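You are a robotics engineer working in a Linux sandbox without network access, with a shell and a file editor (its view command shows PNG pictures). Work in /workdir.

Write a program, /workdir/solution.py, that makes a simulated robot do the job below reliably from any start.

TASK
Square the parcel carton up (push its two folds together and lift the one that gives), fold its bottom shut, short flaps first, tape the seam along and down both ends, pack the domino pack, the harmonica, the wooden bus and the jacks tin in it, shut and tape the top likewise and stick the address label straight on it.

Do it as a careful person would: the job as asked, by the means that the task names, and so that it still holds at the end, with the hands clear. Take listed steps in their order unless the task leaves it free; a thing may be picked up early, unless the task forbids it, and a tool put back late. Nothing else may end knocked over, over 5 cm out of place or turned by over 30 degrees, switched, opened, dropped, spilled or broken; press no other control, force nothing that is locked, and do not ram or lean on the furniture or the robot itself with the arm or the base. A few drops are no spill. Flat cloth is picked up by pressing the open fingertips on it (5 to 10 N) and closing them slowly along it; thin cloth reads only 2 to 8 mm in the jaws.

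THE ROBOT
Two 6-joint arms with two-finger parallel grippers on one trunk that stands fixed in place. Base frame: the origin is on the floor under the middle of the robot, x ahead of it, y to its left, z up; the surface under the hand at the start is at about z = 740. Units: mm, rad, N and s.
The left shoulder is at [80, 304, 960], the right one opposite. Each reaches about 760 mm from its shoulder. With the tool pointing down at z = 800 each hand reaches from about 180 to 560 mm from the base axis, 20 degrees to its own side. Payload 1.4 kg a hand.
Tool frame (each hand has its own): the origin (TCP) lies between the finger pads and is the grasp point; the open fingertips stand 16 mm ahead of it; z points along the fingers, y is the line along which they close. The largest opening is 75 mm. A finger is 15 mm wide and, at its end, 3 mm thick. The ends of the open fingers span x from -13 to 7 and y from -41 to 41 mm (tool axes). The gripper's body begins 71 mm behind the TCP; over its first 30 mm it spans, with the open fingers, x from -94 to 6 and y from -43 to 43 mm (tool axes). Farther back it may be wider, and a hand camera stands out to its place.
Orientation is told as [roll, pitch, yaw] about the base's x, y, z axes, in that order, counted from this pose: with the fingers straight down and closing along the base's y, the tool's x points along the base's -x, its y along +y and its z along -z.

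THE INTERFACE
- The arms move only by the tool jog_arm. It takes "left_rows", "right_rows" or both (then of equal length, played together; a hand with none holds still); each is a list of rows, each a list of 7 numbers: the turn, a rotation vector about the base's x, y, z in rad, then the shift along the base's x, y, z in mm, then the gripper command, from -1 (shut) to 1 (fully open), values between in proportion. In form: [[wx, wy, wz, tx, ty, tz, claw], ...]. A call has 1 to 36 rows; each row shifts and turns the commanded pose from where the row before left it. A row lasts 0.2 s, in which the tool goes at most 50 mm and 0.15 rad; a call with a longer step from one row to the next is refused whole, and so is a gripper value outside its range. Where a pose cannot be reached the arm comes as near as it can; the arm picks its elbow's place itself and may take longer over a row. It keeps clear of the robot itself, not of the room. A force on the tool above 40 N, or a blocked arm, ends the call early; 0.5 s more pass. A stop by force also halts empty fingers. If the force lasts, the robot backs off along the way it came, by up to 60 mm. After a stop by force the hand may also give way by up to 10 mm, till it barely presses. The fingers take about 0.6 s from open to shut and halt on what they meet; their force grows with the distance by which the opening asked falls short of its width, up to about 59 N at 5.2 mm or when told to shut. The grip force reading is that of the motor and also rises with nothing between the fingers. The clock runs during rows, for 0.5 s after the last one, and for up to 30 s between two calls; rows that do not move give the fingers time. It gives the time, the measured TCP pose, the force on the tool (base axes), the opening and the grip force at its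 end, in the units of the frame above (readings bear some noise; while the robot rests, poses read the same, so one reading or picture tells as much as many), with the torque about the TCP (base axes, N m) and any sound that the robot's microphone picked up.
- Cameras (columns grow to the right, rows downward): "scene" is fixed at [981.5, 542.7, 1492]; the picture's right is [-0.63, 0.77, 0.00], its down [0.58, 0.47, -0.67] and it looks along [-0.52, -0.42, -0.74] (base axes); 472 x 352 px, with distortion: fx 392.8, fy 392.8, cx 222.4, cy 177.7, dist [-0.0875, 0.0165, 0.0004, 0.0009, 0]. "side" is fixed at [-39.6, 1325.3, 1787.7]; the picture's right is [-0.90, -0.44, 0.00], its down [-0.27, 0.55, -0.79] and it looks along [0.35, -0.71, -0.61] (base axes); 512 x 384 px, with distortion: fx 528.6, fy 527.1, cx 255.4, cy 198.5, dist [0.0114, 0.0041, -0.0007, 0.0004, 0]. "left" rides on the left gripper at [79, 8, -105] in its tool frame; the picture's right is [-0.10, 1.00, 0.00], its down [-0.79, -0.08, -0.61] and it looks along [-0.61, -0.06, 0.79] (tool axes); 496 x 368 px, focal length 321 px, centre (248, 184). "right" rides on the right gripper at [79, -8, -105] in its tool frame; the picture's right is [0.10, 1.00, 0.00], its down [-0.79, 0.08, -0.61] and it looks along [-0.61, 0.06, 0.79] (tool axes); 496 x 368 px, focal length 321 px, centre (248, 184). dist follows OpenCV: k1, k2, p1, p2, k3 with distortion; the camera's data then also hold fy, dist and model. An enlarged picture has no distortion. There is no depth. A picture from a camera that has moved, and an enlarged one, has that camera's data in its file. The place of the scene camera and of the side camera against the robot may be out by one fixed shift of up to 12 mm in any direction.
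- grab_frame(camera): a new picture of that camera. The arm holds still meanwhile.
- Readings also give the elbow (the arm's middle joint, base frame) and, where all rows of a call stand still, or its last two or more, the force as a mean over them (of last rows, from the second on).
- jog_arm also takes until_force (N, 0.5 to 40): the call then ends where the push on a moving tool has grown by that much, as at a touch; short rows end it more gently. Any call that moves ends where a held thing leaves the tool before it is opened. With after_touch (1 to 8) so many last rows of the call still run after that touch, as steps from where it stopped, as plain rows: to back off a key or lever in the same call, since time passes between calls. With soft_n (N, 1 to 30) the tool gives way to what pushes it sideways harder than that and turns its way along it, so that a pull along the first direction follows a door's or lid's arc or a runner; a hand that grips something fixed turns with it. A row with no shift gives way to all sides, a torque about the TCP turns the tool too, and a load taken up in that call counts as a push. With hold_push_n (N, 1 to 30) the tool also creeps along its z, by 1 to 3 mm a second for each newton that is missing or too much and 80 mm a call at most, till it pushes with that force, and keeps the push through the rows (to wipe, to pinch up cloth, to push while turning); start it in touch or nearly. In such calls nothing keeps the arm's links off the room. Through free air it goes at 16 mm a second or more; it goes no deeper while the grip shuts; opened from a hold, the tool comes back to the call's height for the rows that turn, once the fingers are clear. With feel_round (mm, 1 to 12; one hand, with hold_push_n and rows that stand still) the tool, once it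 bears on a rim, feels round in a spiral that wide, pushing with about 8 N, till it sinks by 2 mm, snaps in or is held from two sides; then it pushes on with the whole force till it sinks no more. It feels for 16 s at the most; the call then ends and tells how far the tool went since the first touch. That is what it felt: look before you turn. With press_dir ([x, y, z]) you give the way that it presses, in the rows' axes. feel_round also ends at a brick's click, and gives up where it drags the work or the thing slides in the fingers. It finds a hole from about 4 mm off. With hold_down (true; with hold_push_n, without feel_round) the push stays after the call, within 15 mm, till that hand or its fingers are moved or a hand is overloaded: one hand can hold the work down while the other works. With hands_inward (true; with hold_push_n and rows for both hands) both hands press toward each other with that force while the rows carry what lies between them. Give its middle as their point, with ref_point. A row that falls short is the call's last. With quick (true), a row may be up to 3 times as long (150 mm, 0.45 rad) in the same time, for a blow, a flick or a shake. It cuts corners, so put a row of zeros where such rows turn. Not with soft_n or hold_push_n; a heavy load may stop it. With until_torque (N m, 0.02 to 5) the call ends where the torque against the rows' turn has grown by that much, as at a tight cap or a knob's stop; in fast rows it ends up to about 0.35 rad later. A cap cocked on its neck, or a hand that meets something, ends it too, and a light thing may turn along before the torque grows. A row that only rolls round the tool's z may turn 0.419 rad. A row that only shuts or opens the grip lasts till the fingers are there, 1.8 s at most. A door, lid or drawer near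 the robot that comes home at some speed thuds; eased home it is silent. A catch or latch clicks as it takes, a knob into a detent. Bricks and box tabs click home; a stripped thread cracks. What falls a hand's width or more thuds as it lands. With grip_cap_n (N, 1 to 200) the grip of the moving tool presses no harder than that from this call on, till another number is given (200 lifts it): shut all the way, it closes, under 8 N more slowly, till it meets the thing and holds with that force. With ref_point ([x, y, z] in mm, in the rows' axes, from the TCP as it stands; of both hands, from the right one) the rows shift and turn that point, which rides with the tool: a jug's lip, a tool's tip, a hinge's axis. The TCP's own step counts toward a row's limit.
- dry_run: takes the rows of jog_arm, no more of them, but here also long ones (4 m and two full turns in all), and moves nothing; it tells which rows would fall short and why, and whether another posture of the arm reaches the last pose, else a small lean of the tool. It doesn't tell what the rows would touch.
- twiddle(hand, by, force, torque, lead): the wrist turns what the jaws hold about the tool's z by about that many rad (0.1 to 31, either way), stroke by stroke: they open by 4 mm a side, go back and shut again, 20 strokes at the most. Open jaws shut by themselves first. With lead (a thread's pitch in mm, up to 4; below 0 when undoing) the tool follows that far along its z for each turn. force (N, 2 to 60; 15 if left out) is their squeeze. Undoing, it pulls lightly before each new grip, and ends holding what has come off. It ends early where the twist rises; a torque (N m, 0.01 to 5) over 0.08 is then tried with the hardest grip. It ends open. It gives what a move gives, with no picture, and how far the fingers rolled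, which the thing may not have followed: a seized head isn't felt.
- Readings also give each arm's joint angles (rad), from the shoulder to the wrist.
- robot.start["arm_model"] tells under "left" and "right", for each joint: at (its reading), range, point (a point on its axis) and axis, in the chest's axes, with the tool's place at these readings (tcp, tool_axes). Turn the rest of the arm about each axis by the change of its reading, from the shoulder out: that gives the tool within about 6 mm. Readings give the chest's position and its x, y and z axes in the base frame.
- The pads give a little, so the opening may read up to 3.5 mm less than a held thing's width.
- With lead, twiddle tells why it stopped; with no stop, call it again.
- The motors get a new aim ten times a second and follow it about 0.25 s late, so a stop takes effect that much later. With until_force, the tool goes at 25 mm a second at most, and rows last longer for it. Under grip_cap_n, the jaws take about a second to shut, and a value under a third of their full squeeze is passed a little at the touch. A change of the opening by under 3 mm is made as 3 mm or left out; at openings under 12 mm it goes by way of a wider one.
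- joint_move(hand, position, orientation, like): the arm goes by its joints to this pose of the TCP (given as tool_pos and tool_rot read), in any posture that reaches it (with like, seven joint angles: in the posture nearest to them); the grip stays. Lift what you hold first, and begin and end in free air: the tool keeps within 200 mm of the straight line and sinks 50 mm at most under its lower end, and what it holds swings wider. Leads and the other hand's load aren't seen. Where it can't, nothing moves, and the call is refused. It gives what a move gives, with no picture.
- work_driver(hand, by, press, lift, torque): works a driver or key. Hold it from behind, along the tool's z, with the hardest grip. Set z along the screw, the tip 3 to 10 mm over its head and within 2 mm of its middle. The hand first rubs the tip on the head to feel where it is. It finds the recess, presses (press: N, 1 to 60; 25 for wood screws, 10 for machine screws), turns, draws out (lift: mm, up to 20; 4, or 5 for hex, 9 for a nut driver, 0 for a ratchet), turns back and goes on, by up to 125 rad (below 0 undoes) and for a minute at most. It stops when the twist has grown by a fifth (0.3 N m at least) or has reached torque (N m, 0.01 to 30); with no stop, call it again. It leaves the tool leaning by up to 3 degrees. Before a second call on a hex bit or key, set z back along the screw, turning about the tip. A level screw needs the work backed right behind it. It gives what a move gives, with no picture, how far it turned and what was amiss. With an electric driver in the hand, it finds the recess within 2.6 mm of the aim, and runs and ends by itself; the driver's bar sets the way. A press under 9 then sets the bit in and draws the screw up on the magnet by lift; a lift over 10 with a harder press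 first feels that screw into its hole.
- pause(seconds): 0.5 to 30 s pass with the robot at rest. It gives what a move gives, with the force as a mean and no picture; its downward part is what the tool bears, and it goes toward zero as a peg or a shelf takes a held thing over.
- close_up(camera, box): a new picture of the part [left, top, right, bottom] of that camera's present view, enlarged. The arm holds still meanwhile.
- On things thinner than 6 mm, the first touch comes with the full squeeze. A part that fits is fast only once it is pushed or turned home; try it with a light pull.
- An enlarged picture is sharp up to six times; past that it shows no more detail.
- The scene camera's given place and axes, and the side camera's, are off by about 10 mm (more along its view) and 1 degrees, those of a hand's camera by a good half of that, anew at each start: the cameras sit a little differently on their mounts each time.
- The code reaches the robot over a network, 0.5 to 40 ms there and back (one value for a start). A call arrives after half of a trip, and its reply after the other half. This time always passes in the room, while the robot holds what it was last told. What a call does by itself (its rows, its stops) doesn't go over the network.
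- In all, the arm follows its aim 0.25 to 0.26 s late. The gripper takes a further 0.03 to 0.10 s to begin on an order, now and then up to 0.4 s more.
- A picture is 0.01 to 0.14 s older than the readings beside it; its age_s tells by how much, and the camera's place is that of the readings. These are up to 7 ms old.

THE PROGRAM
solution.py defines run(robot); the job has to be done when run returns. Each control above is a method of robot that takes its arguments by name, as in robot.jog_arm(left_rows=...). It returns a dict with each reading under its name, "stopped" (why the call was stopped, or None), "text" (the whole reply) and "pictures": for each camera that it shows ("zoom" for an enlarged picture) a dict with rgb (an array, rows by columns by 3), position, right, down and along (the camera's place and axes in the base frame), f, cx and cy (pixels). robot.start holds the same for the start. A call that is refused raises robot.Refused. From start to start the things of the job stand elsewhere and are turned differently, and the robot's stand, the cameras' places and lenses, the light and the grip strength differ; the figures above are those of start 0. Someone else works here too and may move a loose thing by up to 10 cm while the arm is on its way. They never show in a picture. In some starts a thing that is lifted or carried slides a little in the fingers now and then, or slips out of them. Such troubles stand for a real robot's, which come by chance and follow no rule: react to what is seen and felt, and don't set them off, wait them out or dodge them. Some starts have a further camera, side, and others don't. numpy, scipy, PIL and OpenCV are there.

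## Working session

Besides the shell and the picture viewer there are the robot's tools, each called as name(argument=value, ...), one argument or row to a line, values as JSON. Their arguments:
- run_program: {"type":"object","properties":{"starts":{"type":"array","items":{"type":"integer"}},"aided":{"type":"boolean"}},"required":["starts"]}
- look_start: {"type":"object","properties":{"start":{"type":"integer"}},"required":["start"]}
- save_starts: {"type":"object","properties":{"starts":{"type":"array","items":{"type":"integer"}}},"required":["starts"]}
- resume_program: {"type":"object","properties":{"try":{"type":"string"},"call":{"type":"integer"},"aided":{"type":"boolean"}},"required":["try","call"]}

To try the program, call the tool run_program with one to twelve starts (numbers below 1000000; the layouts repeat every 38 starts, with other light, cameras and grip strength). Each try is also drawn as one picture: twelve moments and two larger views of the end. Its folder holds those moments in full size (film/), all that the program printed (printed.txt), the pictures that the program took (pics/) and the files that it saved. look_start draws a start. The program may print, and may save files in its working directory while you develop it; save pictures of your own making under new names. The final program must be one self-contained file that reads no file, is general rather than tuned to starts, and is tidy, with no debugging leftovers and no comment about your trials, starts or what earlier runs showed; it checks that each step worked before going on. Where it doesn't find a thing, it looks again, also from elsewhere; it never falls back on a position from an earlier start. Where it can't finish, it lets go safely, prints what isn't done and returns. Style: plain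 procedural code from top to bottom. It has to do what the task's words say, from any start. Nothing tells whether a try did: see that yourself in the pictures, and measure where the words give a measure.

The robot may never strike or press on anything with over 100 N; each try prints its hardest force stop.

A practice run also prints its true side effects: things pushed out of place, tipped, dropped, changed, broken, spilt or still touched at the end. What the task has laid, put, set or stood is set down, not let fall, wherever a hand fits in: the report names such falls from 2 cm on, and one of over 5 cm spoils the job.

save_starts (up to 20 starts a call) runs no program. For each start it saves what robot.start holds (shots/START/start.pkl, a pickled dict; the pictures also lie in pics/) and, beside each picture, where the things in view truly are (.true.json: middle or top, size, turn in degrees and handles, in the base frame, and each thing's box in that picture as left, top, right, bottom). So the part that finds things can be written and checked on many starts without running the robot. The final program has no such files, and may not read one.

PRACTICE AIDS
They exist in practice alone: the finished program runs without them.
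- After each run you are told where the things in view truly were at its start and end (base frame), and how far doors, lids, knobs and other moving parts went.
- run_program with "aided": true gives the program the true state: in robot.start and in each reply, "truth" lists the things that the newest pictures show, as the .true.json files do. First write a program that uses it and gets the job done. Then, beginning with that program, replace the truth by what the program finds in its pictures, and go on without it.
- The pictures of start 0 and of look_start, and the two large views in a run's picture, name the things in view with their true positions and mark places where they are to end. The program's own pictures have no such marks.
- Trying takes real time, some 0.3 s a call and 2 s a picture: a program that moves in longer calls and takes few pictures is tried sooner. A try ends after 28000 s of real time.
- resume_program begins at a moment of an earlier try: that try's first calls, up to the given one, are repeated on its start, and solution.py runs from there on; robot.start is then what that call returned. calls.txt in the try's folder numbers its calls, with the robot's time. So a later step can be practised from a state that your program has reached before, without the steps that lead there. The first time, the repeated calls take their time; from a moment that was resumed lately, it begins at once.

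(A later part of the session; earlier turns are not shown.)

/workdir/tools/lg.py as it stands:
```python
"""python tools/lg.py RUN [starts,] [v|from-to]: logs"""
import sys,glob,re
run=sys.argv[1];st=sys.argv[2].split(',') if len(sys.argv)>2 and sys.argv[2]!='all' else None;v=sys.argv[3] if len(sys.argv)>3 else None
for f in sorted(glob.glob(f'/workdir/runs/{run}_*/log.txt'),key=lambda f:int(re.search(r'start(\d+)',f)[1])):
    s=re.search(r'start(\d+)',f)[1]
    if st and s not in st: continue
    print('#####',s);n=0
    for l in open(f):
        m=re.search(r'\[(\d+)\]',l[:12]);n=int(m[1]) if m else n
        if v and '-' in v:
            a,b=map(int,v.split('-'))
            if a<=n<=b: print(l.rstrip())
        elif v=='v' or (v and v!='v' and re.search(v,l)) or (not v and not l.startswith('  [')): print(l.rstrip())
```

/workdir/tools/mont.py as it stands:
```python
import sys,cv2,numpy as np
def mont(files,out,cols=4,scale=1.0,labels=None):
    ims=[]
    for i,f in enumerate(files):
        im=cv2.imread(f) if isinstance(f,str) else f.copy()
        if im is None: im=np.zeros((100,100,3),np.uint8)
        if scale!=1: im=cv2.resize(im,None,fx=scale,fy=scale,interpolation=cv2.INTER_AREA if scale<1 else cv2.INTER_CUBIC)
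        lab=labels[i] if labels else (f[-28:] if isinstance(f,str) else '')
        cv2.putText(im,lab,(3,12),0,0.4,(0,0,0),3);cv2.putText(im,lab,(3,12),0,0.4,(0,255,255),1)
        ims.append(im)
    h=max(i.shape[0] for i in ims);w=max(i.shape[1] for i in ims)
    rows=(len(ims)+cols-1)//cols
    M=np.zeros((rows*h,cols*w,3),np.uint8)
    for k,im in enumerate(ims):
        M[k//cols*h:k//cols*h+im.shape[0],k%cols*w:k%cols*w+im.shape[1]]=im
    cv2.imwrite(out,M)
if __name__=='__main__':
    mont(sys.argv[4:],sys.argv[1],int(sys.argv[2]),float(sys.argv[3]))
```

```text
truly, at the start (base frame, mm): parcel carton middle [455.0, 105.0, 751.0], turned -90.0 degrees; domino pack middle [321.0, 433.0, 763.0], turned -67.0 degrees; parcel carton inside top [415.0, 105.0, 827.0], turned -90.0 degrees; harmonica middle [335.0, 315.0, 759.0], turned -93.0 degrees; wooden bus middle [419.0, -409.0, 764.0], turned 57.0 degrees; jacks tin middle [406.0, 328.0, 763.0], turned -79.0 degrees; address label middle [523.0, 340.0, 824.0], turned -90.0 degrees; parcel carton back bottom flap middle [371.0, -45.0, 760.0], turned to 0.0 degrees (shut 90.0, open 0.0); parcel carton front bottom flap middle [371.0, 105.0, 751.0], turned to 0.0 degrees (shut 90.0, open 0.0); parcel carton back wall middle [455.0, -45.0, 760.0], turned to 178.0 degrees (shut 90.0, open 0.0); parcel carton left bottom flap middle [375.0, 140.0, 757.0], turned to 0.0 degrees (shut 90.0, open 0.0); packing board middle [455.0, 30.0, 744.0], turned -90.0 degrees; parcel carton left wall middle [455.0, 140.0, 757.0], turned to 2.0 degrees (shut 90.0, open 0.0); parcel carton back top flap middle [539.0, -45.0, 760.0], turned to 0.0 degrees (shut 90.0, open 0.0); teal painting shirt middle [431.0, 629.0, 772.0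], its own corners (two of the hem, then the upper outer ends) [[346.0, 615.0, 742.0], [423.0, 633.0, 741.0], [479.0, 531.0, 741.0], [374.0, 703.0, 741.0]], the middle of its top edge [521.0, 602.0, 742.0], 20% lying open; parcel carton front top flap middle [539.0, 105.0, 751.0], turned to 0.0 degrees (shut 90.0, open 0.0)
truly, at the end (base frame, mm): parcel carton middle [437.0, -28.0, 796.0], turned 18.0 degrees; domino pack middle [468.0, -102.0, 770.0], turned -161.0 degrees; parcel carton inside top [460.0, -101.0, 757.0], turned 18.0 degrees; harmonica middle [480.0, -144.0, 766.0], turned 17.0 degrees; wooden bus middle [450.0, -57.0, 767.0], turned 20.0 degrees; jacks tin middle [468.0, -103.0, 798.0], turned 54.0 degrees; address label middle [458.0, -74.0, 844.0], turned -73.0 degrees; red tape gun middle [439.0, -265.0, 778.0], turned 0.0 degrees; parcel carton left top flap middle [393.0, -122.0, 836.0], turned to 93.0 degrees (shut 90.0, open 0.0); label feeder middle [556.0, 340.0, 786.0], turned -90.0 degrees; parcel carton back top flap middle [478.0, -136.0, 842.0], turned to 90.3 degrees (shut 90.0, open 0.0); parcel carton left wall middle [357.0, -135.0, 796.0], turned to 87.5 degrees (shut 90.0, open 0.0); parcel carton back wall middle [490.0, -173.0, 796.0], turned to 92.5 degrees (shut 90.0, open 0.0); teal painting shirt middle [431.0, 629.0, 772.0], its own corners (two of the hem, then the upper outer ends) [[346.0, 615.0, 742.0], [423.0, 633.0, 741.0], [479.0, 531.0, 741.0], [374.0, 703.0, 741.0]], the middle of its top edge [521.0, 602.0, 742.0], 20% lying open; parcel carton front top flap middle [449.0, -65.0, 842.0], turned to 90.4 degrees (shut 90.0, open 0.0); parcel carton left bottom flap middle [393.0, -122.0, 754.0], turned to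 89.7 degrees (shut 90.0, open 0.0)
truly, parts that move: parcel carton back bottom flap turns from 90 (shut) to 0 (open) degrees: 0 at the start, -8.3 to 90.4 on the way, 90 at the end; parcel carton front bottom flap turns from 90 (shut) to 0 (open) degrees: 0 at the start, -0.7 to 90.4 on the way, 90 at the end; parcel carton back wall turns from 90 (shut) to 0 (open) degrees: 178 at the start, 48.9 to 178 on the way, 92.5 at the end; parcel carton left bottom flap turns from 90 (shut) to 0 (open) degrees: 0 at the start, -0.3 to 154.6 on the way, 89.7 at the end; parcel carton left wall turns from 90 (shut) to 0 (open) degrees: 2 at the start, 2 to 131.1 on the way, 87.5 at the end; parcel carton back top flap turns from 90 (shut) to 0 (open) degrees: 0 at the start, -2 to 90.4 on the way, 90.3 at the end; parcel carton front top flap turns from 90 (shut) to 0 (open) degrees: 0 at the start, 0 to 90.4 on the way, 90.4 at the end; parcel carton left top flap turns from 90 (shut) to 0 (open) degrees: 0 at the start, 0 to 155.8 on the way, 93 at the end
[406] The label lies 2 degrees off the seam's line.

start 145: the program ran to its end; ended at 963 s after 331 calls; force stops 0; side effects: none; picture: runs/112_start145/film.png
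truly, at the start (base frame, mm): parcel carton middle [428.0, 157.0, 751.0], turned -90.0 degrees; domino pack middle [302.0, 474.0, 763.0], turned 74.0 degrees; parcel carton inside top [389.0, 157.0, 827.0], turned -90.0 degrees; harmonica middle [239.0, 315.0, 759.0], turned 60.0 degrees; wooden bus middle [387.0, -363.0, 764.0], turned -111.0 degrees; jacks tin middle [433.0, 495.0, 763.0], turned 92.0 degrees; address label middle [473.0, 390.0, 824.0], turned -90.0 degrees; red tape gun middle [389.0, -221.0, 778.0], turned 2.0 degrees; label feeder middle [506.0, 390.0, 786.0], turned -90.0 degrees; teal painting shirt middle [381.0, 679.0, 772.0], its own corners (two of the hem, then the upper outer ends) [[296.0, 665.0, 742.0], [373.0, 683.0, 741.0], [429.0, 581.0, 741.0], [324.0, 753.0, 741.0]], the middle of its top edge [471.0, 652.0, 742.0], 20% lying open; parcel carton left bottom flap middle [349.0, 192.0, 757.0], turned to 0.0 degrees (shut 90.0, open 0.0); parcel carton left wall middle [429.0, 192.0, 757.0], turned to 2.0 degrees (shut 90.0, open 0.0); parcel carton front bottom flap middle [345.0, 157.0, 751.0], turned to 0.0 degrees (shut 90.0, open 0.0); parcel carton right bottom flap middle [348.0, -28.0, 753.0], turned to -0.0 degrees (shut 90.0, open 0.0); parcel carton left top flap middle [509.0, 191.0, 757.0], turned to 0.0 degrees (shut 90.0, open 0.0); parcel carton right wall middle [427.0, -28.0, 753.0], turned to 2.0 degrees (shut 90.0, open 0.0)
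truly, at the end (base frame, mm): parcel carton middle [379.0, 29.0, 870.0], turned -161.0 degrees; domino pack middle [302.0, 474.0, 763.0], turned 74.0 degrees; parcel carton inside top [404.0, -44.0, 910.0], turned -161.0 degrees; harmonica middle [359.0, 350.0, 759.0], turned 115.0 degrees; wooden bus middle [388.0, -363.0, 764.0], turned -111.0 degrees; jacks tin middle [433.0, 495.0, 763.0], turned 92.0 degrees; address label middle [473.0, 390.0, 824.0], turned -90.0 degrees; parcel carton right bottom flap middle [332.0, -70.0, 910.0], turned to 92.7 degrees (shut 90.0, open 0.0); parcel carton front bottom flap middle [391.0, -7.0, 916.0], turned to 90.4 degrees (shut 90.0, open 0.0); parcel carton back bottom flap middle [411.0, -82.0, 916.0], turned to 90.3 degrees (shut 90.0, open 0.0); parcel carton right wall middle [295.0, -81.0, 870.0], turned to 87.5 degrees (shut 90.0, open 0.0); parcel carton left bottom flap middle [470.0, -19.0, 911.0], turned to 92.2 degrees (shut 90.0, open 0.0); parcel carton back wall middle [423.0, -118.0, 870.0], turned to 92.5 degrees (shut 90.0, open 0.0); parcel carton right top flap middle [295.0, -81.0, 791.0], turned to -0.0 degrees (shut 90.0, open 0.0); parcel carton left wall middle [507.0, -8.0, 870.0], turned to 87.5 degrees (shut 90.0, open 0.0); parcel carton front top flap middle [379.0, 28.0, 787.0], turned to 1.4 degrees (shut 90.0, open 0.0)
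truly, parts that move: parcel carton left bottom flap turns from 90 (shut) to 0 (open) degrees: 0 at the start, -0.9 to 154.6 on the way, 92.2 at the end; parcel carton left wall turns from 90 (shut) to 0 (open) degrees: 2 at the start, 2 to 130.6 on the way, 87.5 at the end; parcel carton front bottom flap turns from 90 (shut) to 0 (open) degrees: 0 at the start, -0.5 to 90.4 on the way, 90.4 at the end; parcel carton right bottom flap turns from 90 (shut) to 0 (open) degrees: -0 at the start, -0.1 to 155.5 on the way, 92.7 at the end; parcel carton left top flap turns from 90 (shut) to 0 (open) degrees: 0 at the start, 0 to 0 on the way, -0 at the end; parcel carton right wall turns from 90 (shut) to 0 (open) degrees: 2 at the start, 2 to 130.6 on the way, 87.5 at the end; parcel carton front top flap turns from 90 (shut) to 0 (open) degrees: 0 at the start, -0.7 to 4.4 on the way, 1.4 at the end; parcel carton back wall turns from 90 (shut) to 0 (open) degrees: 178 at the start, 49.4 to 178 on the way, 92.5 at the end
[198] Could not tape the bottom: the tape does not run down both ends
[259] Could not tape the bottom: the tape does not run down both ends
[321] Could not tape the bottom: the tape does not run down both ends
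FAILED tape the bottom

start 146: the program ran to its end; ended at 1437 s after 494 calls; force stops 0; side effects: none; picture: runs/112_start146/film.png
truly, at the start (base frame, mm): parcel carton middle [464.0, 171.0, 751.0], turned -91.0 degrees; domino pack middle [311.0, 515.0, 763.0], turned 113.0 degrees; parcel carton inside top [424.0, 172.0, 827.0], turned -91.0 degrees; harmonica middle [306.0, 311.0, 759.0], turned 2.0 degrees; wooden bus middle [444.0, -344.0, 764.0], turned 51.0 degrees; jacks tin middle [432.0, 479.0, 763.0], turned 75.0 degrees; address label middle [536.0, 405.0, 824.0], turned -91.0 degrees; parcel carton back bottom flap middle [378.0, 23.0, 760.0], turned to 0.0 degrees (shut 90.0, open 0.0); parcel carton back wall middle [462.0, 21.0, 760.0], turned to 178.0 degrees (shut 90.0, open 0.0); parcel carton front bottom flap middle [380.0, 173.0, 751.0], turned to 0.0 degrees (shut 90.0, open 0.0); packing board middle [463.0, 96.0, 744.0], turned -91.0 degrees; parcel carton left bottom flap middle [385.0, 208.0, 757.0], turned to 0.0 degrees (shut 90.0, open 0.0); red tape gun middle [442.0, -204.0, 778.0], turned 1.0 degrees; parcel carton back top flap middle [546.0, 20.0, 760.0], turned to 0.0 degrees (shut 90.0, open 0.0); parcel carton left wall middle [465.0, 206.0, 757.0], turned to 2.0 degrees (shut 90.0, open 0.0); teal painting shirt middle [431.0, 679.0, 772.0], its own corners (two of the hem, then the upper outer ends) [[346.0, 665.0, 742.0], [423.0, 683.0, 741.0], [479.0, 581.0, 741.0], [374.0, 753.0, 741.0]], the middle of its top edge [521.0, 652.0, 742.0], 20% lying open
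truly, at the end (base frame, mm): parcel carton middle [439.0, 33.0, 796.0], turned 21.0 degrees; domino pack middle [467.0, -41.0, 770.0], turned 21.0 degrees; parcel carton inside top [466.0, -38.0, 757.0], turned 21.0 degrees; harmonica middle [483.0, -84.0, 766.0], turned 22.0 degrees; wooden bus middle [452.0, 3.0, 767.0], turned 22.0 degrees; jacks tin middle [473.0, -38.0, 798.0], turned -47.0 degrees; address label middle [459.0, -13.0, 844.0], turned -71.0 degrees; red tape gun middle [447.0, -199.0, 778.0], turned -1.0 degrees; label feeder middle [569.0, 405.0, 786.0], turned -91.0 degrees; parcel carton left top flap middle [400.0, -62.0, 836.0], turned to 92.8 degrees (shut 90.0, open 0.0); parcel carton left wall middle [365.0, -77.0, 796.0], turned to 87.4 degrees (shut 90.0, open 0.0); parcel carton back top flap middle [486.0, -72.0, 842.0], turned to 90.3 degrees (shut 90.0, open 0.0); parcel carton back wall middle [499.0, -108.0, 796.0], turned to 92.6 degrees (shut 90.0, open 0.0); teal painting shirt middle [431.0, 679.0, 772.0], its own corners (two of the hem, then the upper outer ends) [[346.0, 665.0, 742.0], [423.0, 683.0, 741.0], [479.0, 581.0, 741.0], [374.0, 753.0, 741.0]], the middle of its top edge [521.0, 652.0, 742.0], 20% lying open; parcel carton left bottom flap middle [400.0, -62.0, 754.0], turned to 89.7 degrees (shut 90.0, open 0.0); parcel carton front top flap middle [452.0, -2.0, 842.0], turned to 90.4 degrees (shut 90.0, open 0.0)
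truly, parts that move: parcel carton back bottom flap turns from 90 (shut) to 0 (open) degrees: 0 at the start, -5.2 to 90.4 on the way, 90 at the end; parcel carton back wall turns from 90 (shut) to 0 (open) degrees: 178 at the start, 48.7 to 178 on the way, 92.6 at the end; parcel carton front bottom flap turns from 90 (shut) to 0 (open) degrees: 0 at the start, -0.7 to 90.4 on the way, 90 at the end; parcel carton left bottom flap turns from 90 (shut) to 0 (open) degrees: 0 at the start, -0.4 to 154.5 on the way, 89.7 at the end; parcel carton back top flap turns from 90 (shut) to 0 (open) degrees: 0 at the start, -2.6 to 90.4 on the way, 90.3 at the end; parcel carton left wall turns from 90 (shut) to 0 (open) degrees: 2 at the start, 2 to 131.3 on the way, 87.4 at the end; parcel carton left top flap turns from 90 (shut) to 0 (open) degrees: 0 at the start, 0 to 155.7 on the way, 92.8 at the end; parcel carton front top flap turns from 90 (shut) to 0 (open) degrees: 0 at the start, 0 to 90.4 on the way, 90.4 at the end
[385] Could not tape the top: the tape does not run down both ends
[492] The label lies 2 degrees off the seam's line.

start 147: the program ran to its end; ended at 1321 s after 445 calls; force stops 0; side effects: none; picture: runs/112_start147/film.png
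truly, at the start (base frame, mm): parcel carton middle [512.0, 85.0, 751.0], turned -92.0 degrees; domino pack middle [406.0, 405.0, 763.0], turned -179.0 degrees; parcel carton inside top [473.0, 87.0, 827.0], turned -92.0 degrees; harmonica middle [397.0, 311.0, 759.0], turned 91.0 degrees; wooden bus middle [484.0, -413.0, 764.0], turned -119.0 degrees; jacks tin middle [501.0, 321.0, 763.0], turned 19.0 degrees; address label middle [612.0, 332.0, 824.0], turned -91.0 degrees; parcel carton back bottom flap middle [424.0, -62.0, 760.0], turned to 0.0 degrees (shut 90.0, open 0.0); parcel carton right bottom flap middle [427.0, -97.0, 753.0], turned to -0.0 degrees (shut 90.0, open 0.0); parcel carton left bottom flap middle [434.0, 123.0, 757.0], turned to 0.0 degrees (shut 90.0, open 0.0); parcel carton front bottom flap middle [429.0, 88.0, 751.0], turned to 0.0 degrees (shut 90.0, open 0.0); parcel carton back wall middle [508.0, -65.0, 760.0], turned to 178.0 degrees (shut 90.0, open 0.0); parcel carton left wall middle [513.0, 120.0, 757.0], turned to 2.0 degrees (shut 90.0, open 0.0); packing board middle [541.0, 23.0, 744.0], turned -91.0 degrees; label feeder middle [645.0, 332.0, 786.0], turned -91.0 degrees; parcel carton back top flap middle [591.0, -67.0, 760.0], turned to 0.0 degrees (shut 90.0, open 0.0)
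truly, at the end (base frame, mm): parcel carton middle [428.0, -26.0, 796.0], turned 15.0 degrees; domino pack middle [457.0, -99.0, 770.0], turned -164.0 degrees; harmonica middle [462.0, -145.0, 766.0], turned 15.0 degrees; wooden bus middle [441.0, -56.0, 767.0], turned -164.0 degrees; jacks tin middle [459.0, -99.0, 798.0], turned 138.0 degrees; address label middle [450.0, -75.0, 844.0], turned -73.0 degrees; parcel carton left top flap middle [380.0, -117.0, 836.0], turned to 93.2 degrees (shut 90.0, open 0.0); parcel carton back top flap middle [464.0, -136.0, 842.0], turned to 90.3 degrees (shut 90.0, open 0.0); parcel carton back wall middle [474.0, -173.0, 796.0], turned to 92.6 degrees (shut 90.0, open 0.0); parcel carton left wall middle [343.0, -129.0, 796.0], turned to 87.4 degrees (shut 90.0, open 0.0); red tape gun middle [529.0, -273.0, 778.0], turned -1.0 degrees; parcel carton front top flap middle [438.0, -63.0, 842.0], turned to 90.4 degrees (shut 90.0, open 0.0); parcel carton left bottom flap middle [380.0, -117.0, 754.0], turned to 89.7 degrees (shut 90.0, open 0.0); parcel carton back bottom flap middle [464.0, -136.0, 751.0], turned to 90.0 degrees (shut 90.0, open 0.0); label feeder middle [646.0, 332.0, 786.0], turned -91.0 degrees; parcel carton right top flap middle [523.0, -82.0, 836.0], turned to 93.2 degrees (shut 90.0, open 0.0)
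truly, parts that move: parcel carton back bottom flap turns from 90 (shut) to 0 (open) degrees: 0 at the start, -5 to 90.4 on the way, 90 at the end; parcel carton right bottom flap turns from 90 (shut) to 0 (open) degrees: -0 at the start, -0.8 to 156.1 on the way, 89.9 at the end; parcel carton left bottom flap turns from 90 (shut) to 0 (open) degrees: 0 at the start, -1.3 to 155.2 on the way, 89.7 at the end; parcel carton front bottom flap turns from 90 (shut) to 0 (open) degrees: 0 at the start, -0.7 to 90.4 on the way, 90 at the end; parcel carton back wall turns from 90 (shut) to 0 (open) degrees: 178 at the start, 48 to 178 on the way, 92.6 at the end; parcel carton left wall turns from 90 (shut) to 0 (open) degrees: 2 at the start, 2 to 132 on the way, 87.4 at the end; parcel carton back top flap turns from 90 (shut) to 0 (open) degrees: 0 at the start, -1.4 to 90.4 on the way, 90.3 at the end; parcel carton left top flap turns from 90 (shut) to 0 (open) degrees: 0 at the start, 0 to 156.5 on the way, 93.2 at the end
[259] Could not pack the jacks tin: stopped in row 4 (left hand): the held thing left the tool; the commanded pose is now the measured o
[262] The jacks tin has slipped from the fingers.
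[442] The label lies 2 degrees off the seam's line.
```

```bash
cd /workdir; python3 tools/lg.py 112 145,146 'end q|roller|heard|===|!!' | head -150
```

```text
##### 145
=== [0] look the table over  t=0 real=0 cpu=0
=== [32] clear the board  t=60 real=55 cpu=6
=== [52] raise the fold  t=107 real=100 cpu=10
=== [82] stand the carton up  t=188 real=187 cpu=15
=== [93] square the carton  t=223 real=216 cpu=17
=== [104] fold the bottom's short flaps  t=258 real=257 cpu=19
=== [112] turn the carton for taping  t=291 real=288 cpu=21
=== [123] fold the bottom's long flaps  t=327 real=318 cpu=24
=== [147] tape the bottom  t=410 real=393 cpu=29
  [169] r r [ 488.   13. 1065.] F[ 6.  1. -6.] w21.8  heard: rip, rip
[169] roller q0.00 along -124.3 side -0.3 up -32.3 psi 0.33 roll 0.00 yaw 0.20
  [170] r r [ 467.    2. 1102.] F[-0.  0. -5.] w21.8  heard: rip
[170] roller q0.00 along -121.5 side -3.1 up 8.0 psi 0.43 roll -0.01 yaw 0.01
  [171] r r [ 392.  -23. 1090.] F[2. 0. 5.] w21.8  heard: rip
[171] roller q0.00 along -78.7 side -1.1 up 9.3 psi 0.64 roll 0.00 yaw -0.01
  [175] r r [ 194.  -86. 1068.] F[ 1. -1.  2.] w21.8  heard: rip, rip, rip, rip, rip
[176] roller q0.00 along 95.8 side -3.5 up 9.0 psi 0.86 roll -0.00 yaw -0.02
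[177] roller q0.00 along 140.0 side -5.8 up -23.3 psi 0.81 roll -0.02 yaw -0.01
  [178] r r [ 169.  -96. 1024.] F[-4. -2. -2.] w21.8  heard: rip, rip
[178] roller q0.00 along 121.5 side -0.1 up -34.2 psi 0.87 roll 0.00 yaw -0.01
  [179] r r [ 204.  -83. 1049.] F[-4. -1. -3.] w21.8  heard: snap
[179] roller q0.00 along 123.9 side -1.9 up -34.5 psi 0.61 roll -0.01 yaw -0.01
[180] roller q0.00 along 140.6 side -6.5 up 52.0 psi 0.79 roll -0.01 yaw -0.01
[196] end q0.45 0 3 3 2 12 34 43 45 48 49 25 2 1 1 1
[198] end q-0.09 0 -4 -23 -31 -35 -19 -12 -11 -9 -4 2 2 1 2 2
!! [198] Could not tape the bottom: the tape does not run down both ends tape:120 require:24
  [230] r r [ 490.   13. 1065.] F[ 5.  0. -6.] w21.8  heard: rip
[230] roller q0.00 along -123.5 side -0.5 up -32.0 psi 0.33 roll 0.00 yaw 0.20
  [231] r r [ 469.    1. 1102.] F[-1. -0. -5.] w21.8  heard: rip
[231] roller q0.00 along -120.6 side -2.8 up 8.3 psi 0.43 roll -0.01 yaw 0.01
  [232] r r [ 397.  -25. 1089.] F[1. 1. 4.] w21.8  heard: rip
[232] roller q0.00 along -80.3 side -0.6 up 7.8 psi 0.64 roll 0.00 yaw -0.01
  [236] r r [ 198.  -91. 1069.] F[1. 0. 3.] w21.8  heard: rip, rip, rip, rip, rip
[237] roller q0.00 along 97.6 side -2.0 up 8.0 psi 0.85 roll -0.00 yaw -0.01
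[238] roller q0.00 along 137.6 side -6.1 up -19.9 psi 0.81 roll -0.02 yaw -0.01
  [239] r r [ 173. -100. 1025.] F[-4. -3. -2.] w21.8  heard: rip
[239] roller q0.00 along 121.2 side -0.2 up -33.4 psi 0.87 roll -0.00 yaw 0.00
  [240] r r [ 208.  -87. 1050.] F[-6. -3. -5.] w21.8  heard: rip, snap
[240] roller q0.00 along 124.5 side -2.9 up -33.5 psi 0.61 roll -0.01 yaw -0.01
[241] roller q0.00 along 139.1 side -4.1 up 53.7 psi 0.79 roll -0.01 yaw -0.01
[257] end q0.43 0 2 2 4 22 37 41 43 46 33 4 0 0 0 0
[259] end q-0.13 0 0 -1 -2 -12 -12 -11 -11 -9 -7 1 4 4 5 5
!! [259] Could not tape the bottom: the tape does not run down both ends tape:120 require:24
  [292] r r [ 491.   12. 1066.] F[ 3.  1. -7.] w21.8  heard: rip
[292] roller q0.00 along -123.6 side -1.2 up -31.7 psi 0.33 roll 0.00 yaw 0.20
  [293] r r [ 472.   -0. 1100.] F[-2.  0. -5.] w21.8  heard: rip
[293] roller q0.00 along -122.0 side -0.2 up 6.7 psi 0.44 roll 0.00 yaw 0.01
  [294] r r [ 400.  -27. 1088.] F[1. 1. 4.] w21.8  heard: rip
[294] roller q0.00 along -81.3 side 1.6 up 7.6 psi 0.64 roll 0.01 yaw -0.01
  [298] r r [ 201.  -92. 1068.] F[1. 0. 2.] w21.8  heard: rip, rip, rip, rip, rip
[299] roller q0.00 along 96.1 side -1.5 up 8.0 psi 0.86 roll -0.00 yaw 0.00
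[300] roller q0.00 along 137.4 side -5.4 up -21.0 psi 0.82 roll -0.02 yaw 0.00
  [301] r r [ 174. -102. 1022.] F[-4. -2. -1.] w21.8  heard: rip, rip
[301] roller q0.00 along 121.5 side 0.5 up -35.3 psi 0.88 roll 0.01 yaw 0.00
  [302] r r [ 208.  -90. 1047.] F[-5. -2. -6.] w21.8  heard: snap
[302] roller q0.00 along 124.6 side -1.5 up -35.3 psi 0.62 roll 0.00 yaw -0.01
[303] roller q0.00 along 138.5 side -4.9 up 52.8 psi 0.80 roll -0.01 yaw -0.01
[319] end q0.41 0 2 2 3 16 34 39 41 44 38 9 0 0 0 0
[321] end q-0.10 0 0 -17 -15 -19 -13 -8 -8 -8 -4 1 2 2 3 2
!! [321] Could not tape the bottom: the tape does not run down both ends tape:120 require:24
##### 146
=== [0] look the table over  t=0 real=0 cpu=0
=== [33] clear the board  t=62 real=62 cpu=6
=== [37] raise the fold  t=78 real=76 cpu=7
=== [67] stand the carton up  t=154 real=159 cpu=12
=== [78] square the carton  t=190 real=189 cpu=15
=== [89] fold the bottom's short flaps  t=222 real=227 cpu=16
=== [97] turn the carton for taping  t=255 real=259 cpu=19
=== [108] fold the bottom's long flaps  t=289 real=287 cpu=22
=== [131] tape the bottom  t=361 real=356 cpu=27
  [154] r r [ 494.   20. 1067.] F[ 0.  1. -7.] w21.9  heard: rip
[154] roller q0.00 along -121.4 side -0.4 up -30.8 psi 0.33 roll -0.00 yaw 0.19
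[155] roller q0.00 along -121.2 side 0.0 up 7.0 psi 0.44 roll -0.00 yaw -0.00
  [156] r r [ 404.  -19. 1091.] F[ 3. -0.  4.] w21.9  heard: rip, rip
[156] roller q0.00 along -82.0 side -1.1 up 10.8 psi 0.65 roll 0.00 yaw -0.02
  [160] r r [ 212.  -88. 1072.] F[1. 0. 3.] w21.9  heard: rip, rip, rip, rip, rip
  [161] r r [ 206.  -91. 1072.] F[1. 2. 2.] w21.9  heard: rip
[161] roller q0.00 along 96.1 side -3.6 up 13.2 psi 0.87 roll -0.00 yaw -0.02
[162] roller q0.00 along 138.8 side -3.0 up -21.7 psi 0.81 roll -0.01 yaw -0.01
  [163] r r [ 180. -101. 1026.] F[-4. -2. -4.] w21.9  heard: rip
[163] roller q0.00 along 124.8 side 0.6 up -36.5 psi 0.86 roll 0.01 yaw -0.01
  [164] r r [ 216.  -88. 1052.] F[-7. -2. -8.] w21.9  heard: rip, snap
[164] roller q0.00 along 126.7 side -0.7 up -35.1 psi 0.60 roll -0.00 yaw -0.00
[165] roller q0.00 along 140.1 side -4.0 up 55.6 psi 0.80 roll -0.00 yaw -0.02
[181] end q0.41 0 0 0 7 27 38 40 42 44 30 4 0 0 0 0
[183] end q0.41 0 0 0 4 30 42 41 42 41 42 23 3 2 1 3
=== [183] turn the carton over  t=517 real=554 cpu=32
=== [196] pack the harmonica  t=558 real=592 cpu=35
=== [216] pack the wooden bus  t=604 real=631 cpu=37
=== [235] pack the domino pack  t=650 real=670 cpu=39
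=== [256] pack the jacks tin  t=700 real=713 cpu=41
=== [283] fold the top's short flaps  t=758 real=759 cpu=45
=== [301] turn the carton for taping again  t=819 real=833 cpu=51
=== [311] fold the top's long flaps  t=851 real=870 cpu=54
=== [333] tape the top  t=922 real=956 cpu=60
  [356] r r [548.  13. 990.] F[ 0.  1. -6.] w21.9  heard: rip, snap, rip, snap, rip
[356] roller q0.00 along -124.4 side -0.9 up -32.8 psi 0.33 roll 0.00 yaw 0.19
  [357] r r [ 528.   -1. 1026.] F[-4.  0. -5.] w21.9  heard: rip
[357] roller q0.00 along -122.9 side -1.8 up 7.0 psi 0.44 roll -0.00 yaw -0.00
  [358] r r [ 456.  -30. 1015.] F[3. 1. 4.] w21.9  heard: rip, rip
[358] roller q0.00 along -81.0 side -1.2 up 8.5 psi 0.65 roll 0.00 yaw -0.02
  [362] r r [ 262. -104.  996.] F[1. 2. 2.] w21.9  heard: rip, rip, rip, rip, rip
[363] roller q0.00 along 93.0 side -3.4 up 11.7 psi 0.87 roll -0.00 yaw -0.02
  [364] r r [ 228. -117.  972.] F[ 1. -1. -3.] w21.9  heard: rip
[364] roller q0.00 along 137.0 side -3.2 up -20.2 psi 0.82 roll -0.01 yaw 0.00
  [365] r r [ 235. -117.  950.] F[-6. -3. -3.] w21.9  heard: rip, rip
[365] roller q0.00 along 123.2 side 2.6 up -35.9 psi 0.87 roll 0.01 yaw -0.01
  [366] r r [ 270. -103.  974.] F[-5. -2. -6.] w21.9  heard: snap
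[366] roller q0.00 along 125.5 side 1.1 up -36.5 psi 0.61 roll 0.00 yaw -0.01
[367] roller q0.00 along 140.9 side -1.2 up 52.0 psi 0.79 roll 0.00 yaw -0.02
[382] end q0.46 0 0 11 33 43 44 45 47 49 39 8 1 1 0 0
[385] end q0.08 0 2 2 0 -3 -7 0 6 15 22 10 2 2 4 7
!! [385] Could not tape the top: the tape does not run down both ends tape:120 require:24
  [417] r r [548.  14. 988.] F[ 4.  3. -5.] w21.9  heard: rip, rip
[417] roller q0.00 along -125.1 side -1.6 up -34.4 psi 0.34 roll 0.00 yaw 0.20
  [418] r r [ 525.    2. 1027.] F[-4.  0. -5.] w21.9  heard: rip
[418] roller q0.00 along -120.4 side -5.0 up 7.3 psi 0.44 roll -0.01 yaw -0.00
  [419] r r [ 453.  -26. 1014.] F[3. 1. 4.] w21.9  heard: rip, rip
[419] roller q0.00 along -77.5 side -2.8 up 7.7 psi 0.64 roll -0.00 yaw -0.01
  [423] r r [257. -97. 995.] F[2. 0. 2.] w21.9  heard: rip, rip, rip, rip, rip
[424] roller q0.00 along 96.4 side -4.8 up 10.6 psi 0.87 roll -0.01 yaw -0.01
  [425] r r [ 223. -109.  972.] F[ 2. -1. -3.] w21.9  heard: rip
[425] roller q0.00 along 139.2 side -6.3 up -19.1 psi 0.82 roll -0.02 yaw -0.00
  [426] r r [ 232. -108.  951.] F[-6. -3. -2.] w21.9  heard: rip
[426] roller q0.00 along 122.2 side -0.7 up -32.7 psi 0.88 roll 0.01 yaw -0.01
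  [427] r r [266. -95. 975.] F[-6. -3. -5.] w21.9  heard: snap
[427] roller q0.00 along 125.0 side -1.7 up -33.1 psi 0.62 roll 0.00 yaw -0.01
[428] roller q0.00 along 140.6 side -1.4 up 53.0 psi 0.79 roll -0.00 yaw -0.00
[443] end q0.44 0 0 6 26 40 42 43 45 47 39 10 1 0 0 0
[446] end q0.10 0 2 1 1 -3 -6 3 8 15 22 12 2 2 2 3
=== [446] stick the label on  t=1259 real=1504 cpu=71
!! [492] The label lies 2 degrees off the seam's line.
=== [492] put the tape gun back in its place  t=1424 real=1696 cpu=73
=== [492] take the hands away  t=1424 real=1696 cpu=73
=== [494] end t=1437 real=1704 cpu=73
```

```bash
cd /workdir; cat src/p6_tape.py
```

```text
# ---------------------------------------------------------------- taping

GUN_GRASP = vec(-48, -17.5, -4)         # the tool's place in the gun's frame
GRASP_TO_BUTT, TAPE_HALF_WIDTH = 105, 24
FINGER_EDGE = vec(6, 0, 16)
ROLLER_AT_WALL = HALF_LONG + CARD / 2 + ROLLER_RADIUS
FAR_SLANT, NEAR_SLANT, FAR_END, NEAR_END = 0.35, 0.88, -42, -37
FAR_TWIST = -0.2                        # keeps the gun's side plate off the far end wall
LEAST_TILT = 0.33                       # of the fingers against the gun, for taping


def gun_grasp(gun, tilt):
    return vec(*gun[:2], BOARD_TOP + GUN_HALF_WIDTH) + rot(Z * gun[2]) @ GUN_GRASP, pointing(gun[2], tilt)


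def gun_in_hand(tilt, too_high=0.0):
    """The gun's pose in the frame of the tool that took it."""
    return pointing(0, tilt).T @ -(GUN_GRASP + Z * too_high), pointing(0, tilt).T


def gun_tilt(gun):
    """How far the trunk allows the fingers to be tilted that take the lying gun by its handle."""
    for tilt in np.arange(0.8, -0.5, -0.05):
        q = motor_joints("right", gun_grasp(gun, tilt))[0]
        if own_room("right", q, arm_balls("right", q, hand_balls("right", 55))) > 6:
            break
    return tilt


def handy_place(gun):
    """Where the gun has to lie for the tilt that taping needs: where it is, or else a little farther from the trunk."""
    if gun_tilt(gun) > LEAST_TILT:
        return gun
    return next((gun + X * ahead for ahead in range(0, 150, 3) if gun_tilt(gun + X * ahead) > LEAST_TILT + 0.1), gun)


def taping_grip():
    return gun_in_hand(gun_tilt(handy_place(state["gun"])))


def note_gun(figures):
    state["gun"], state["solids"]["gun"] = figures, lying_gun(*figures)


def find_gun():
    """Measure the tape gun where it lies."""
    views = []
    for toward, distance in ((0, 330), (0.8, 400), (-0.8, 400)):
        views += look({"right": vec(*state["gun"][:2], BOARD_TOP)}, distance, toward, 1.3)
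        found, quality = see_gun(views)
        report("gun", views, found, quality)
        if quality > 0.6:
            note_gun(found)
            return found
    raise RuntimeError("the tape gun is not to be seen")


def gun_still_there():
    view = snapshot("right")
    found, quality = fit_shape([view], [signal(view, ["red", "orange"], ["board"], ["carton"])],
                               lambda f: lying_gun(*f, nose=False), state["gun"], vec(15, 15, 0.06))
    report("gun", [view], found, quality)
    along, across = np.abs((found - state["gun"]) @ rot(Z * found[2]))[:2]
    return quality > 0.25 and along < 30 and across < 12


def take_gun(back=0):
    """Take the gun so that it can also be laid down so far back toward the trunk; returns the fingers' tilt."""
    for attempt in range(4):
        before, gun = state["gun"], find_gun()
        tilt, unmoved = gun_tilt(gun - X * back), attempt and norm(gun - before) < 8
        grasp = gun_grasp(gun, tilt)
        travel({"right": raised(grasp, 65)}, opening=55)
        move({"right": [raised(grasp, 48)]}, 20)
        if (unmoved or gun_still_there()) and not move({"right": [grasp]}, 20, until_force=16):
            grip(["right"], 0, 5, grip_cap_n=200)
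            too_high = tool_pose("right")[0][2] - grasp[0][2]
            if 17 < jaw_width("right") < 27 and too_high < 10:
                pick_up("right", "gun", grasp)
                state["in hand"] = gun_in_hand(tilt, too_high)
                state.setdefault("gun home", gun)
                move({"right": [raised(grasp, 80 if tilt > LEAST_TILT else 30)]}, 20)
                return tilt
            grip(["right"], 55)
        move({"right": [raised(grasp, 80)]})
    raise RuntimeError("the tape gun cannot be taken")


def follow_gun():
    """Note how the gun has slid or turned between the fingers; the hand's own camera shows the handle's butt."""
    view = snapshot("right")
    (p, R), (middle, turned) = view["tool"], state["in hand"]
    off, quality = fit_shape([view], [signal(view, ["red", "deep red", "orange"], ["board", "wood", "white", "card"])],
                             lambda f: gun_solid(p + R @ (middle + turned @ (f + 6 * X)), R @ turned, nose=False),
                             np.zeros(3), vec(4, 1, 6))
    report("held gun", [view], off, quality)
    require(quality > 0.35 and off[0] < 16 and -8 < off[2] < 16, "the tape gun no longer lies well in the fingers")
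    turn = rot(turned @ Y * np.interp(off[2], (-8, -2, 3.5, 7, 16), (-7, 0, 0, 3.5, 13)) / GRASP_TO_BUTT)
    state["in hand"] = turn @ (middle + turned @ X * off[0] * (off[0] > 4)), turn @ turned


def put_gun_back():
    x, y, yaw = state["gun home"]
    middle, turned = state["in hand"]
    R = rot(Z * yaw) @ turned.T
    pose = vec(x, y, BOARD_TOP + GUN_HALF_WIDTH) - R @ middle, R
    if norm(tool_pose("right")[0] - pose[0]) > 90:
        travel({"right": (pose[0] + vec(15, 0, 55), R)}, speed=30)
        move({"right": [(pose[0] + vec(5, 0, 50), R)]}, 20)
        resync("right")
    settle({"right": raised(pose, 15)}, 12)
    move({"right": [(pose[0] - vec(4, 0, 4), R)]}, 5, wait=1)
    grip(["right"], 55)
    let_go("right")
    note_gun(state.pop("gun home"))
    move({"right": [raised(pose, 75)]})


def shift_gun(ahead):
    """Lay the held gun down so much farther from the trunk than it lay."""
    state["gun home"] = state["gun home"] + X * ahead
    state["gun shift"] += ahead
    put_gun_back()


def fetch_gun():
    if take_gun() < LEAST_TILT:
        shift_gun((handy_place(state["gun home"]) - state["gun home"])[0])
        require(take_gun() > LEAST_TILT, "the tape gun lies too near the trunk")


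def restore_gun():
    if state["gun shift"] > 20:
        take_gun(state["gun shift"])
        shift_gun(-state["gun shift"])


def roller_pose(top, near, in_hand, ahead, height, slant):
    """The pose that has the gun's roller so far toward the seam's near end, and the roller's place in the tool's frame."""
    twist = np.interp(height, (-25, 0), (FAR_TWIST * (ahead < 0), 0))
    way, spot = rot(Z * twist) @ near, top + near * (ahead + TAPE_HALF_WIDTH * twist) + Z * height
    handle, across, at = way * np.sin(slant) + Z * np.cos(slant), cross(Z, way), in_hand[0] + in_hand[1] @ ROLLER
    return placing(spot, axes(-handle, cross(handle, across), across) @ in_hand[1].T, at), at


def room_to_tape(place, in_hand, doubt=0):
    """Above zero where the right arm gets to both ends of the seam, also if the carton is off this place by the doubt."""
    if doubt:
        return min(room_to_tape(place + s * doubt * off, in_hand) for off in np.diag((1, 1, 0.006)) for s in (1, -1))
    top, rooms = vec(*place[:2], carton_frame(*state["carton"])[0][2] + (LONG_WALL + CARD) / 2), []
    wall = ROLLER_AT_WALL
    for step in ((-wall - 12, FAR_END, FAR_SLANT), (-wall, 6, 0.45), (wall, 8, NEAR_SLANT), (wall, FAR_END, NEAR_SLANT)):
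        q, margin = motor_joints("right", roller_pose(top, -heading(place[2]), in_hand, *step)[0])
        rooms.append(100 * margin)
    return min(*rooms, own_room("right", q, arm_balls("right", q, hand_balls("right", 22))) + 10)


def taping_place(in_hand):
    x, y, _ = state["board"]
    places = [vec(max(400, x - 120) + ahead, max(-100, y - 125) + aside, yaw)
              for ahead in range(0, 61, 10) for aside in (0, 15, 30) for yaw in np.arange(0.05, 0.37, 0.05)]
    places.sort(key=lambda place: -room_to_tape(place, in_hand))
    return max(places[:60], key=lambda place: room_to_tape(place, in_hand, 12))


def tape_seam():
    """Hold the long flaps down, and lay one strip up the far end, along the seam and down the near end; True if it held."""
    middle, along = carton_frame(*state["carton"])[:2]
    near, top = -along * np.sign(along[0]), middle + Z * (LONG_WALL + CARD) / 2
    across, wall = cross(Z, near), ROLLER_AT_WALL

    def holding(ahead, aside, inward, height=0, force=0):
        R = pointing(azimuth(-near) - inward, 0.75)
        return pushing("left", placing(top + near * ahead + across * aside + Z * height, R, FINGER_EDGE), -force * Z, FINGER_EDGE)

    def rolling(ahead, height, slant, forward=0, down=0):
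        pose, at = roller_pose(top, near, state["in hand"], ahead, height, slant)
        return pushing("right", pose, near * forward - Z * down, at)

    def roll(*steps, speed=6):
        """Returns how far along the seam and how high the roller has got."""
        move({"right": [rolling(*step) for step in steps]}, speed, 0.06, wait=1, slack=0.4)
        report("roller", [], (top, near), 0)
        p, R = tool_pose("right")
        return vec(near, Z) @ (p + R @ (state["in hand"][0] + state["in hand"][1] @ ROLLER) - top)

    park("right")
    travel({"left": holding(72, 0, 0.6, 85)}, opening=FULL_OPENING)
    move({"left": [holding(72, 0, 0.6)]}, 15)
    move({"left": [holding(72, 0, 0.6, force=16)]}, 5, wait=2)
    expect_carton(long=SQUARE)
    fetch_gun()
    travel({"right": rolling(-wall - 12, 35, 0.6)}, speed=30)
    follow_gun()
    move({"right": [rolling(-wall - 12, 0, 0.5), rolling(-wall - 12, FAR_END, FAR_SLANT)]}, 20)
    follow_gun()
    state["heard"] = []
    for aside, slant, force in ((0, FAR_SLANT, 5), (0, FAR_SLANT - 0.05, 7), (9, FAR_SLANT, 6), (-18, FAR_SLANT, 6)):
        top = top + across * aside
        settle({"right": rolling(-wall - 9, FAR_END, slant)})
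        roll((-wall, FAR_END, slant, force), (-wall, FAR_END + 12, slant, force), speed=4)
        if "rip" in state["heard"]:
            break
        roll((-wall - 12, FAR_END + 12, slant))
    require("rip" in state["heard"], "the tape has not taken hold")
    state["heard"] = []         # half way down a wall the tape also parts where it meets the other seam's strip
    roll((-wall, -16, 0.38, 5.5), (-wall, -9, 0.42, 2), (-wall, 6, 0.45, 1.5))
    for above in (0, 8):        # a flap may stand a little proud, so the roller comes down well past its edge
        ahead = roll((3 - wall, 17 + above, 0.52, 0.5), (15 - wall, 21 + above, 0.58), (23 - wall, 19 + above, 0.6),
                     (26 - wall, ROLLER_RADIUS, 0.6, 0, 5), (-80, ROLLER_RADIUS, 0.65, 0, 7))[0]
        if ahead > -97:
            break
    require(ahead > -97, "the roller does not get onto the seam")
    move({"left": [holding(72, 0, 0.6, 4), holding(78, -5, 0.6, 13), holding(86, -22, 0.65, 20)]}, 10)
    move({"left": [holding(70, -56, 0.9, 22), holding(30, -62, 1.2, 20), holding(-20, -58, 1.4, 16), holding(-20, -58, 1.4)]},
         20, opening=0)
    move({"left": [holding(-20, -58, 1.4, force=16)]}, 5, wait=1)
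    height = roll((-30, ROLLER_RADIUS, 0.65, 0, 7), (50, ROLLER_RADIUS, 0.7, 0, 7), (94, ROLLER_RADIUS, NEAR_SLANT, 0, 5))[1]
    top = top + Z * np.clip(height - 10, 0, 6)
    for beyond in (0, 7):       # the soft wrist lets the roller lag, so it is led well past the edge before it sinks
        if roll((wall - 13 + beyond, ROLLER_RADIUS + beyond, NEAR_SLANT, 1.5, 3), (wall + 2 + beyond, 7, NEAR_SLANT, 2),
                (wall + 1 + beyond, -12, NEAR_SLANT, 0.5, 1))[1] < 2:
            break
    in_one_piece, state["heard"] = "snap" not in state["heard"], []
    for force in (6, 7.5):
        height = roll((wall, -22, NEAR_SLANT, -force, 1), (wall, NEAR_END, NEAR_SLANT, -force, 1), speed=4)[1]
        if state["heard"]:
            break
    for slant in (0.62, 0.52, 0.42):
        if state["heard"][-1:] != ["snap"]:
            roll((wall, NEAR_END, slant, -4, 1))
    roll((wall, NEAR_END, 0.7), (wall + 25, -32, 0.8), (wall + 15, 50, 0.8), speed=10)
    move({"left": [raised(tool_pose("left"), 10), raised(tool_pose("left"), 50)]}, 20)
    doubt_carton()
    park("left")
    put_gun_back()
    return in_one_piece and height < NEAR_END / 2


def seam_taped():
    """Whether the latest views show tape, or its gleam, on every stretch of the seam."""
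    top, Q = carton_frame(*state["carton"])[0] + Z * (LONG_WALL + CARD) / 2, rot(Z * carton_place()[2])
    shares = [max(likeness([view], [signal(view, ["tape", "white"], ["card"])], [(top + Q @ X * along, Q, vec(25, 10, 0.1))])
                  for view in state["views"]) for along in (-75, -25, 25, 75)]
    report("seam", [], shares, min(shares))
    return min(shares) > 0.1


def end_taped(end):
    """Whether the strip shows on the far (1) or the near (-1) end wall, by being more orange than the card beside it."""
    yaw = carton_place()[2]
    Q = rot(Z * yaw)
    spot = carton_frame(*state["carton"])[0] + Q @ vec(end * (HALF_LONG + CARD / 2), 0, LONG_WALL / 2 - 22)
    view = look({"left": spot}, 290, (2 if end > 0 else 0.4) - yaw, 0.5 if end > 0 else 0.85)[0]
    patch = spot + ground_grid((-8, 9), (-60, 61), 0, 4)[..., ::-1] @ Q.T
    red, blue, _ = np.median(sample(log_colours(view), project(view, patch)[0]), 0).T
    orange = np.convolve(red - blue, np.ones(3) / 3, "valid") / state["colour"]["left"][1][0]
    contrast = np.sort(orange[7:-7])[-5] - max(orange[:6].min(), orange[-6:].min())
    report("end", [view], (spot, Q, orange), contrast)
    return contrast > 0.09
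```

```bash
cd /workdir; cat tools/endv.py; cat tools/ov.py | head -60; ls; ls tries 2>/dev/null | tail -20
```

```text
"""python tools/endv.py cols width RUN_START:CALL... | glob with max q  -> rectified, brightened end walls"""
import sys,glob,pickle;sys.path.insert(0,'/workdir/dev');sys.path.insert(0,'/workdir/tools')
from dbg import *
from mont import mont
G=load();ims=[];lab=[];cols,w=int(sys.argv[1]),int(sys.argv[2]);lim=float(sys.argv[4])
for f in sorted(glob.glob('/workdir/runs/%s/rep/*_end.pkl'%sys.argv[3])):
    R=pickle.load(open(f,'rb'));v=R['views'][0];s,Q,o=R['found']
    if R['q']>lim or (len(sys.argv)>5 and sys.argv[5] not in R['state']['carton'][0]): continue
    a,h=np.meshgrid(np.linspace(-85,85,w),np.linspace(40,-75,w*115//170));P=s+a[...,None]*Q[:,1]+h[...,None]*Q[:,2]
    im=G['sample'](cv2.GaussianBlur(cv2.imdecode(v['rgb'],1)[...,::-1].astype('f4'),(0,0),.8),G['project'](v,P)[0])
    im=im*110/np.median(im[im.shape[0]//3:im.shape[0]*2//3,w//4:-w//4,2])
    ims.append(im.clip(0,255).astype('u1'));lab.append('%s/%s %.2f'%(f.split('start')[1][:3],f[-11:-8],R['q']))
mont(ims,'/workdir/v/a.png',cols,1,lab)
"""python tools/ov.py cols scale RUN_START:CALL[:i,j] ... : views of reports with the found solid"""
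import sys;sys.path.insert(0,'/workdir/dev');sys.path.insert(0,'/workdir/tools')
from dbg import *;from mont import mont
G=load();ims=[];lab=[]
for a in sys.argv[3:]:
    a=a.split(':');r,s=a[0].split('_')
    for f in sorted(glob.glob(f'/workdir/runs/{r}_start{s}/rep/{int(a[1]):03d}_*.pkl')):
        R=pickle.load(open(f,'rb'));S=R['state'];G['state'].update(S);t=R['tag'];fd=R['found']
        for i,v in enumerate(R['views']):
            if len(a)>2 and str(i) not in a[2].split(','): continue
            v=fat(G,v);p,Q=v['tool']
            sol={'carton':lambda:G['carton_solid'](S['carton'][0],fd),'flat':lambda:G['flat_solid'](*fd),'gun':lambda:G['lying_gun'](*fd),'label':lambda:G['label_solid'](*fd),
                 'held gun':lambda:G['gun_solid'](p+Q@S['in hand'][0],Q@S['in hand'][1])}.get(t,lambda:G['item_solid'](t,*fd) if t in G['ITEMS'] else fd if isinstance(fd,list) else [])()
            ims.append(overlay(G,v,[sol] if not os.environ.get('RAW') else []));lab.append(f'{s}:{a[1]} {v["hand"]} {t} {R["q"]:.2f}')
mont(ims,'/workdir/v/a.png',int(sys.argv[1]),float(sys.argv[2]),lab)
built.py
dev
old
pics
runs
shots
solution.py
src
start0
tools
v
```

```bash
cd /workdir; python3 tools/endv.py 4 240 '112_*' 0.25; cp v/a.png v/b.png; RAW=1 python3 tools/ov.py 2 1 112_145:198 112_145:259 112_146:385 112_146:183
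```

```text
(no output)
```

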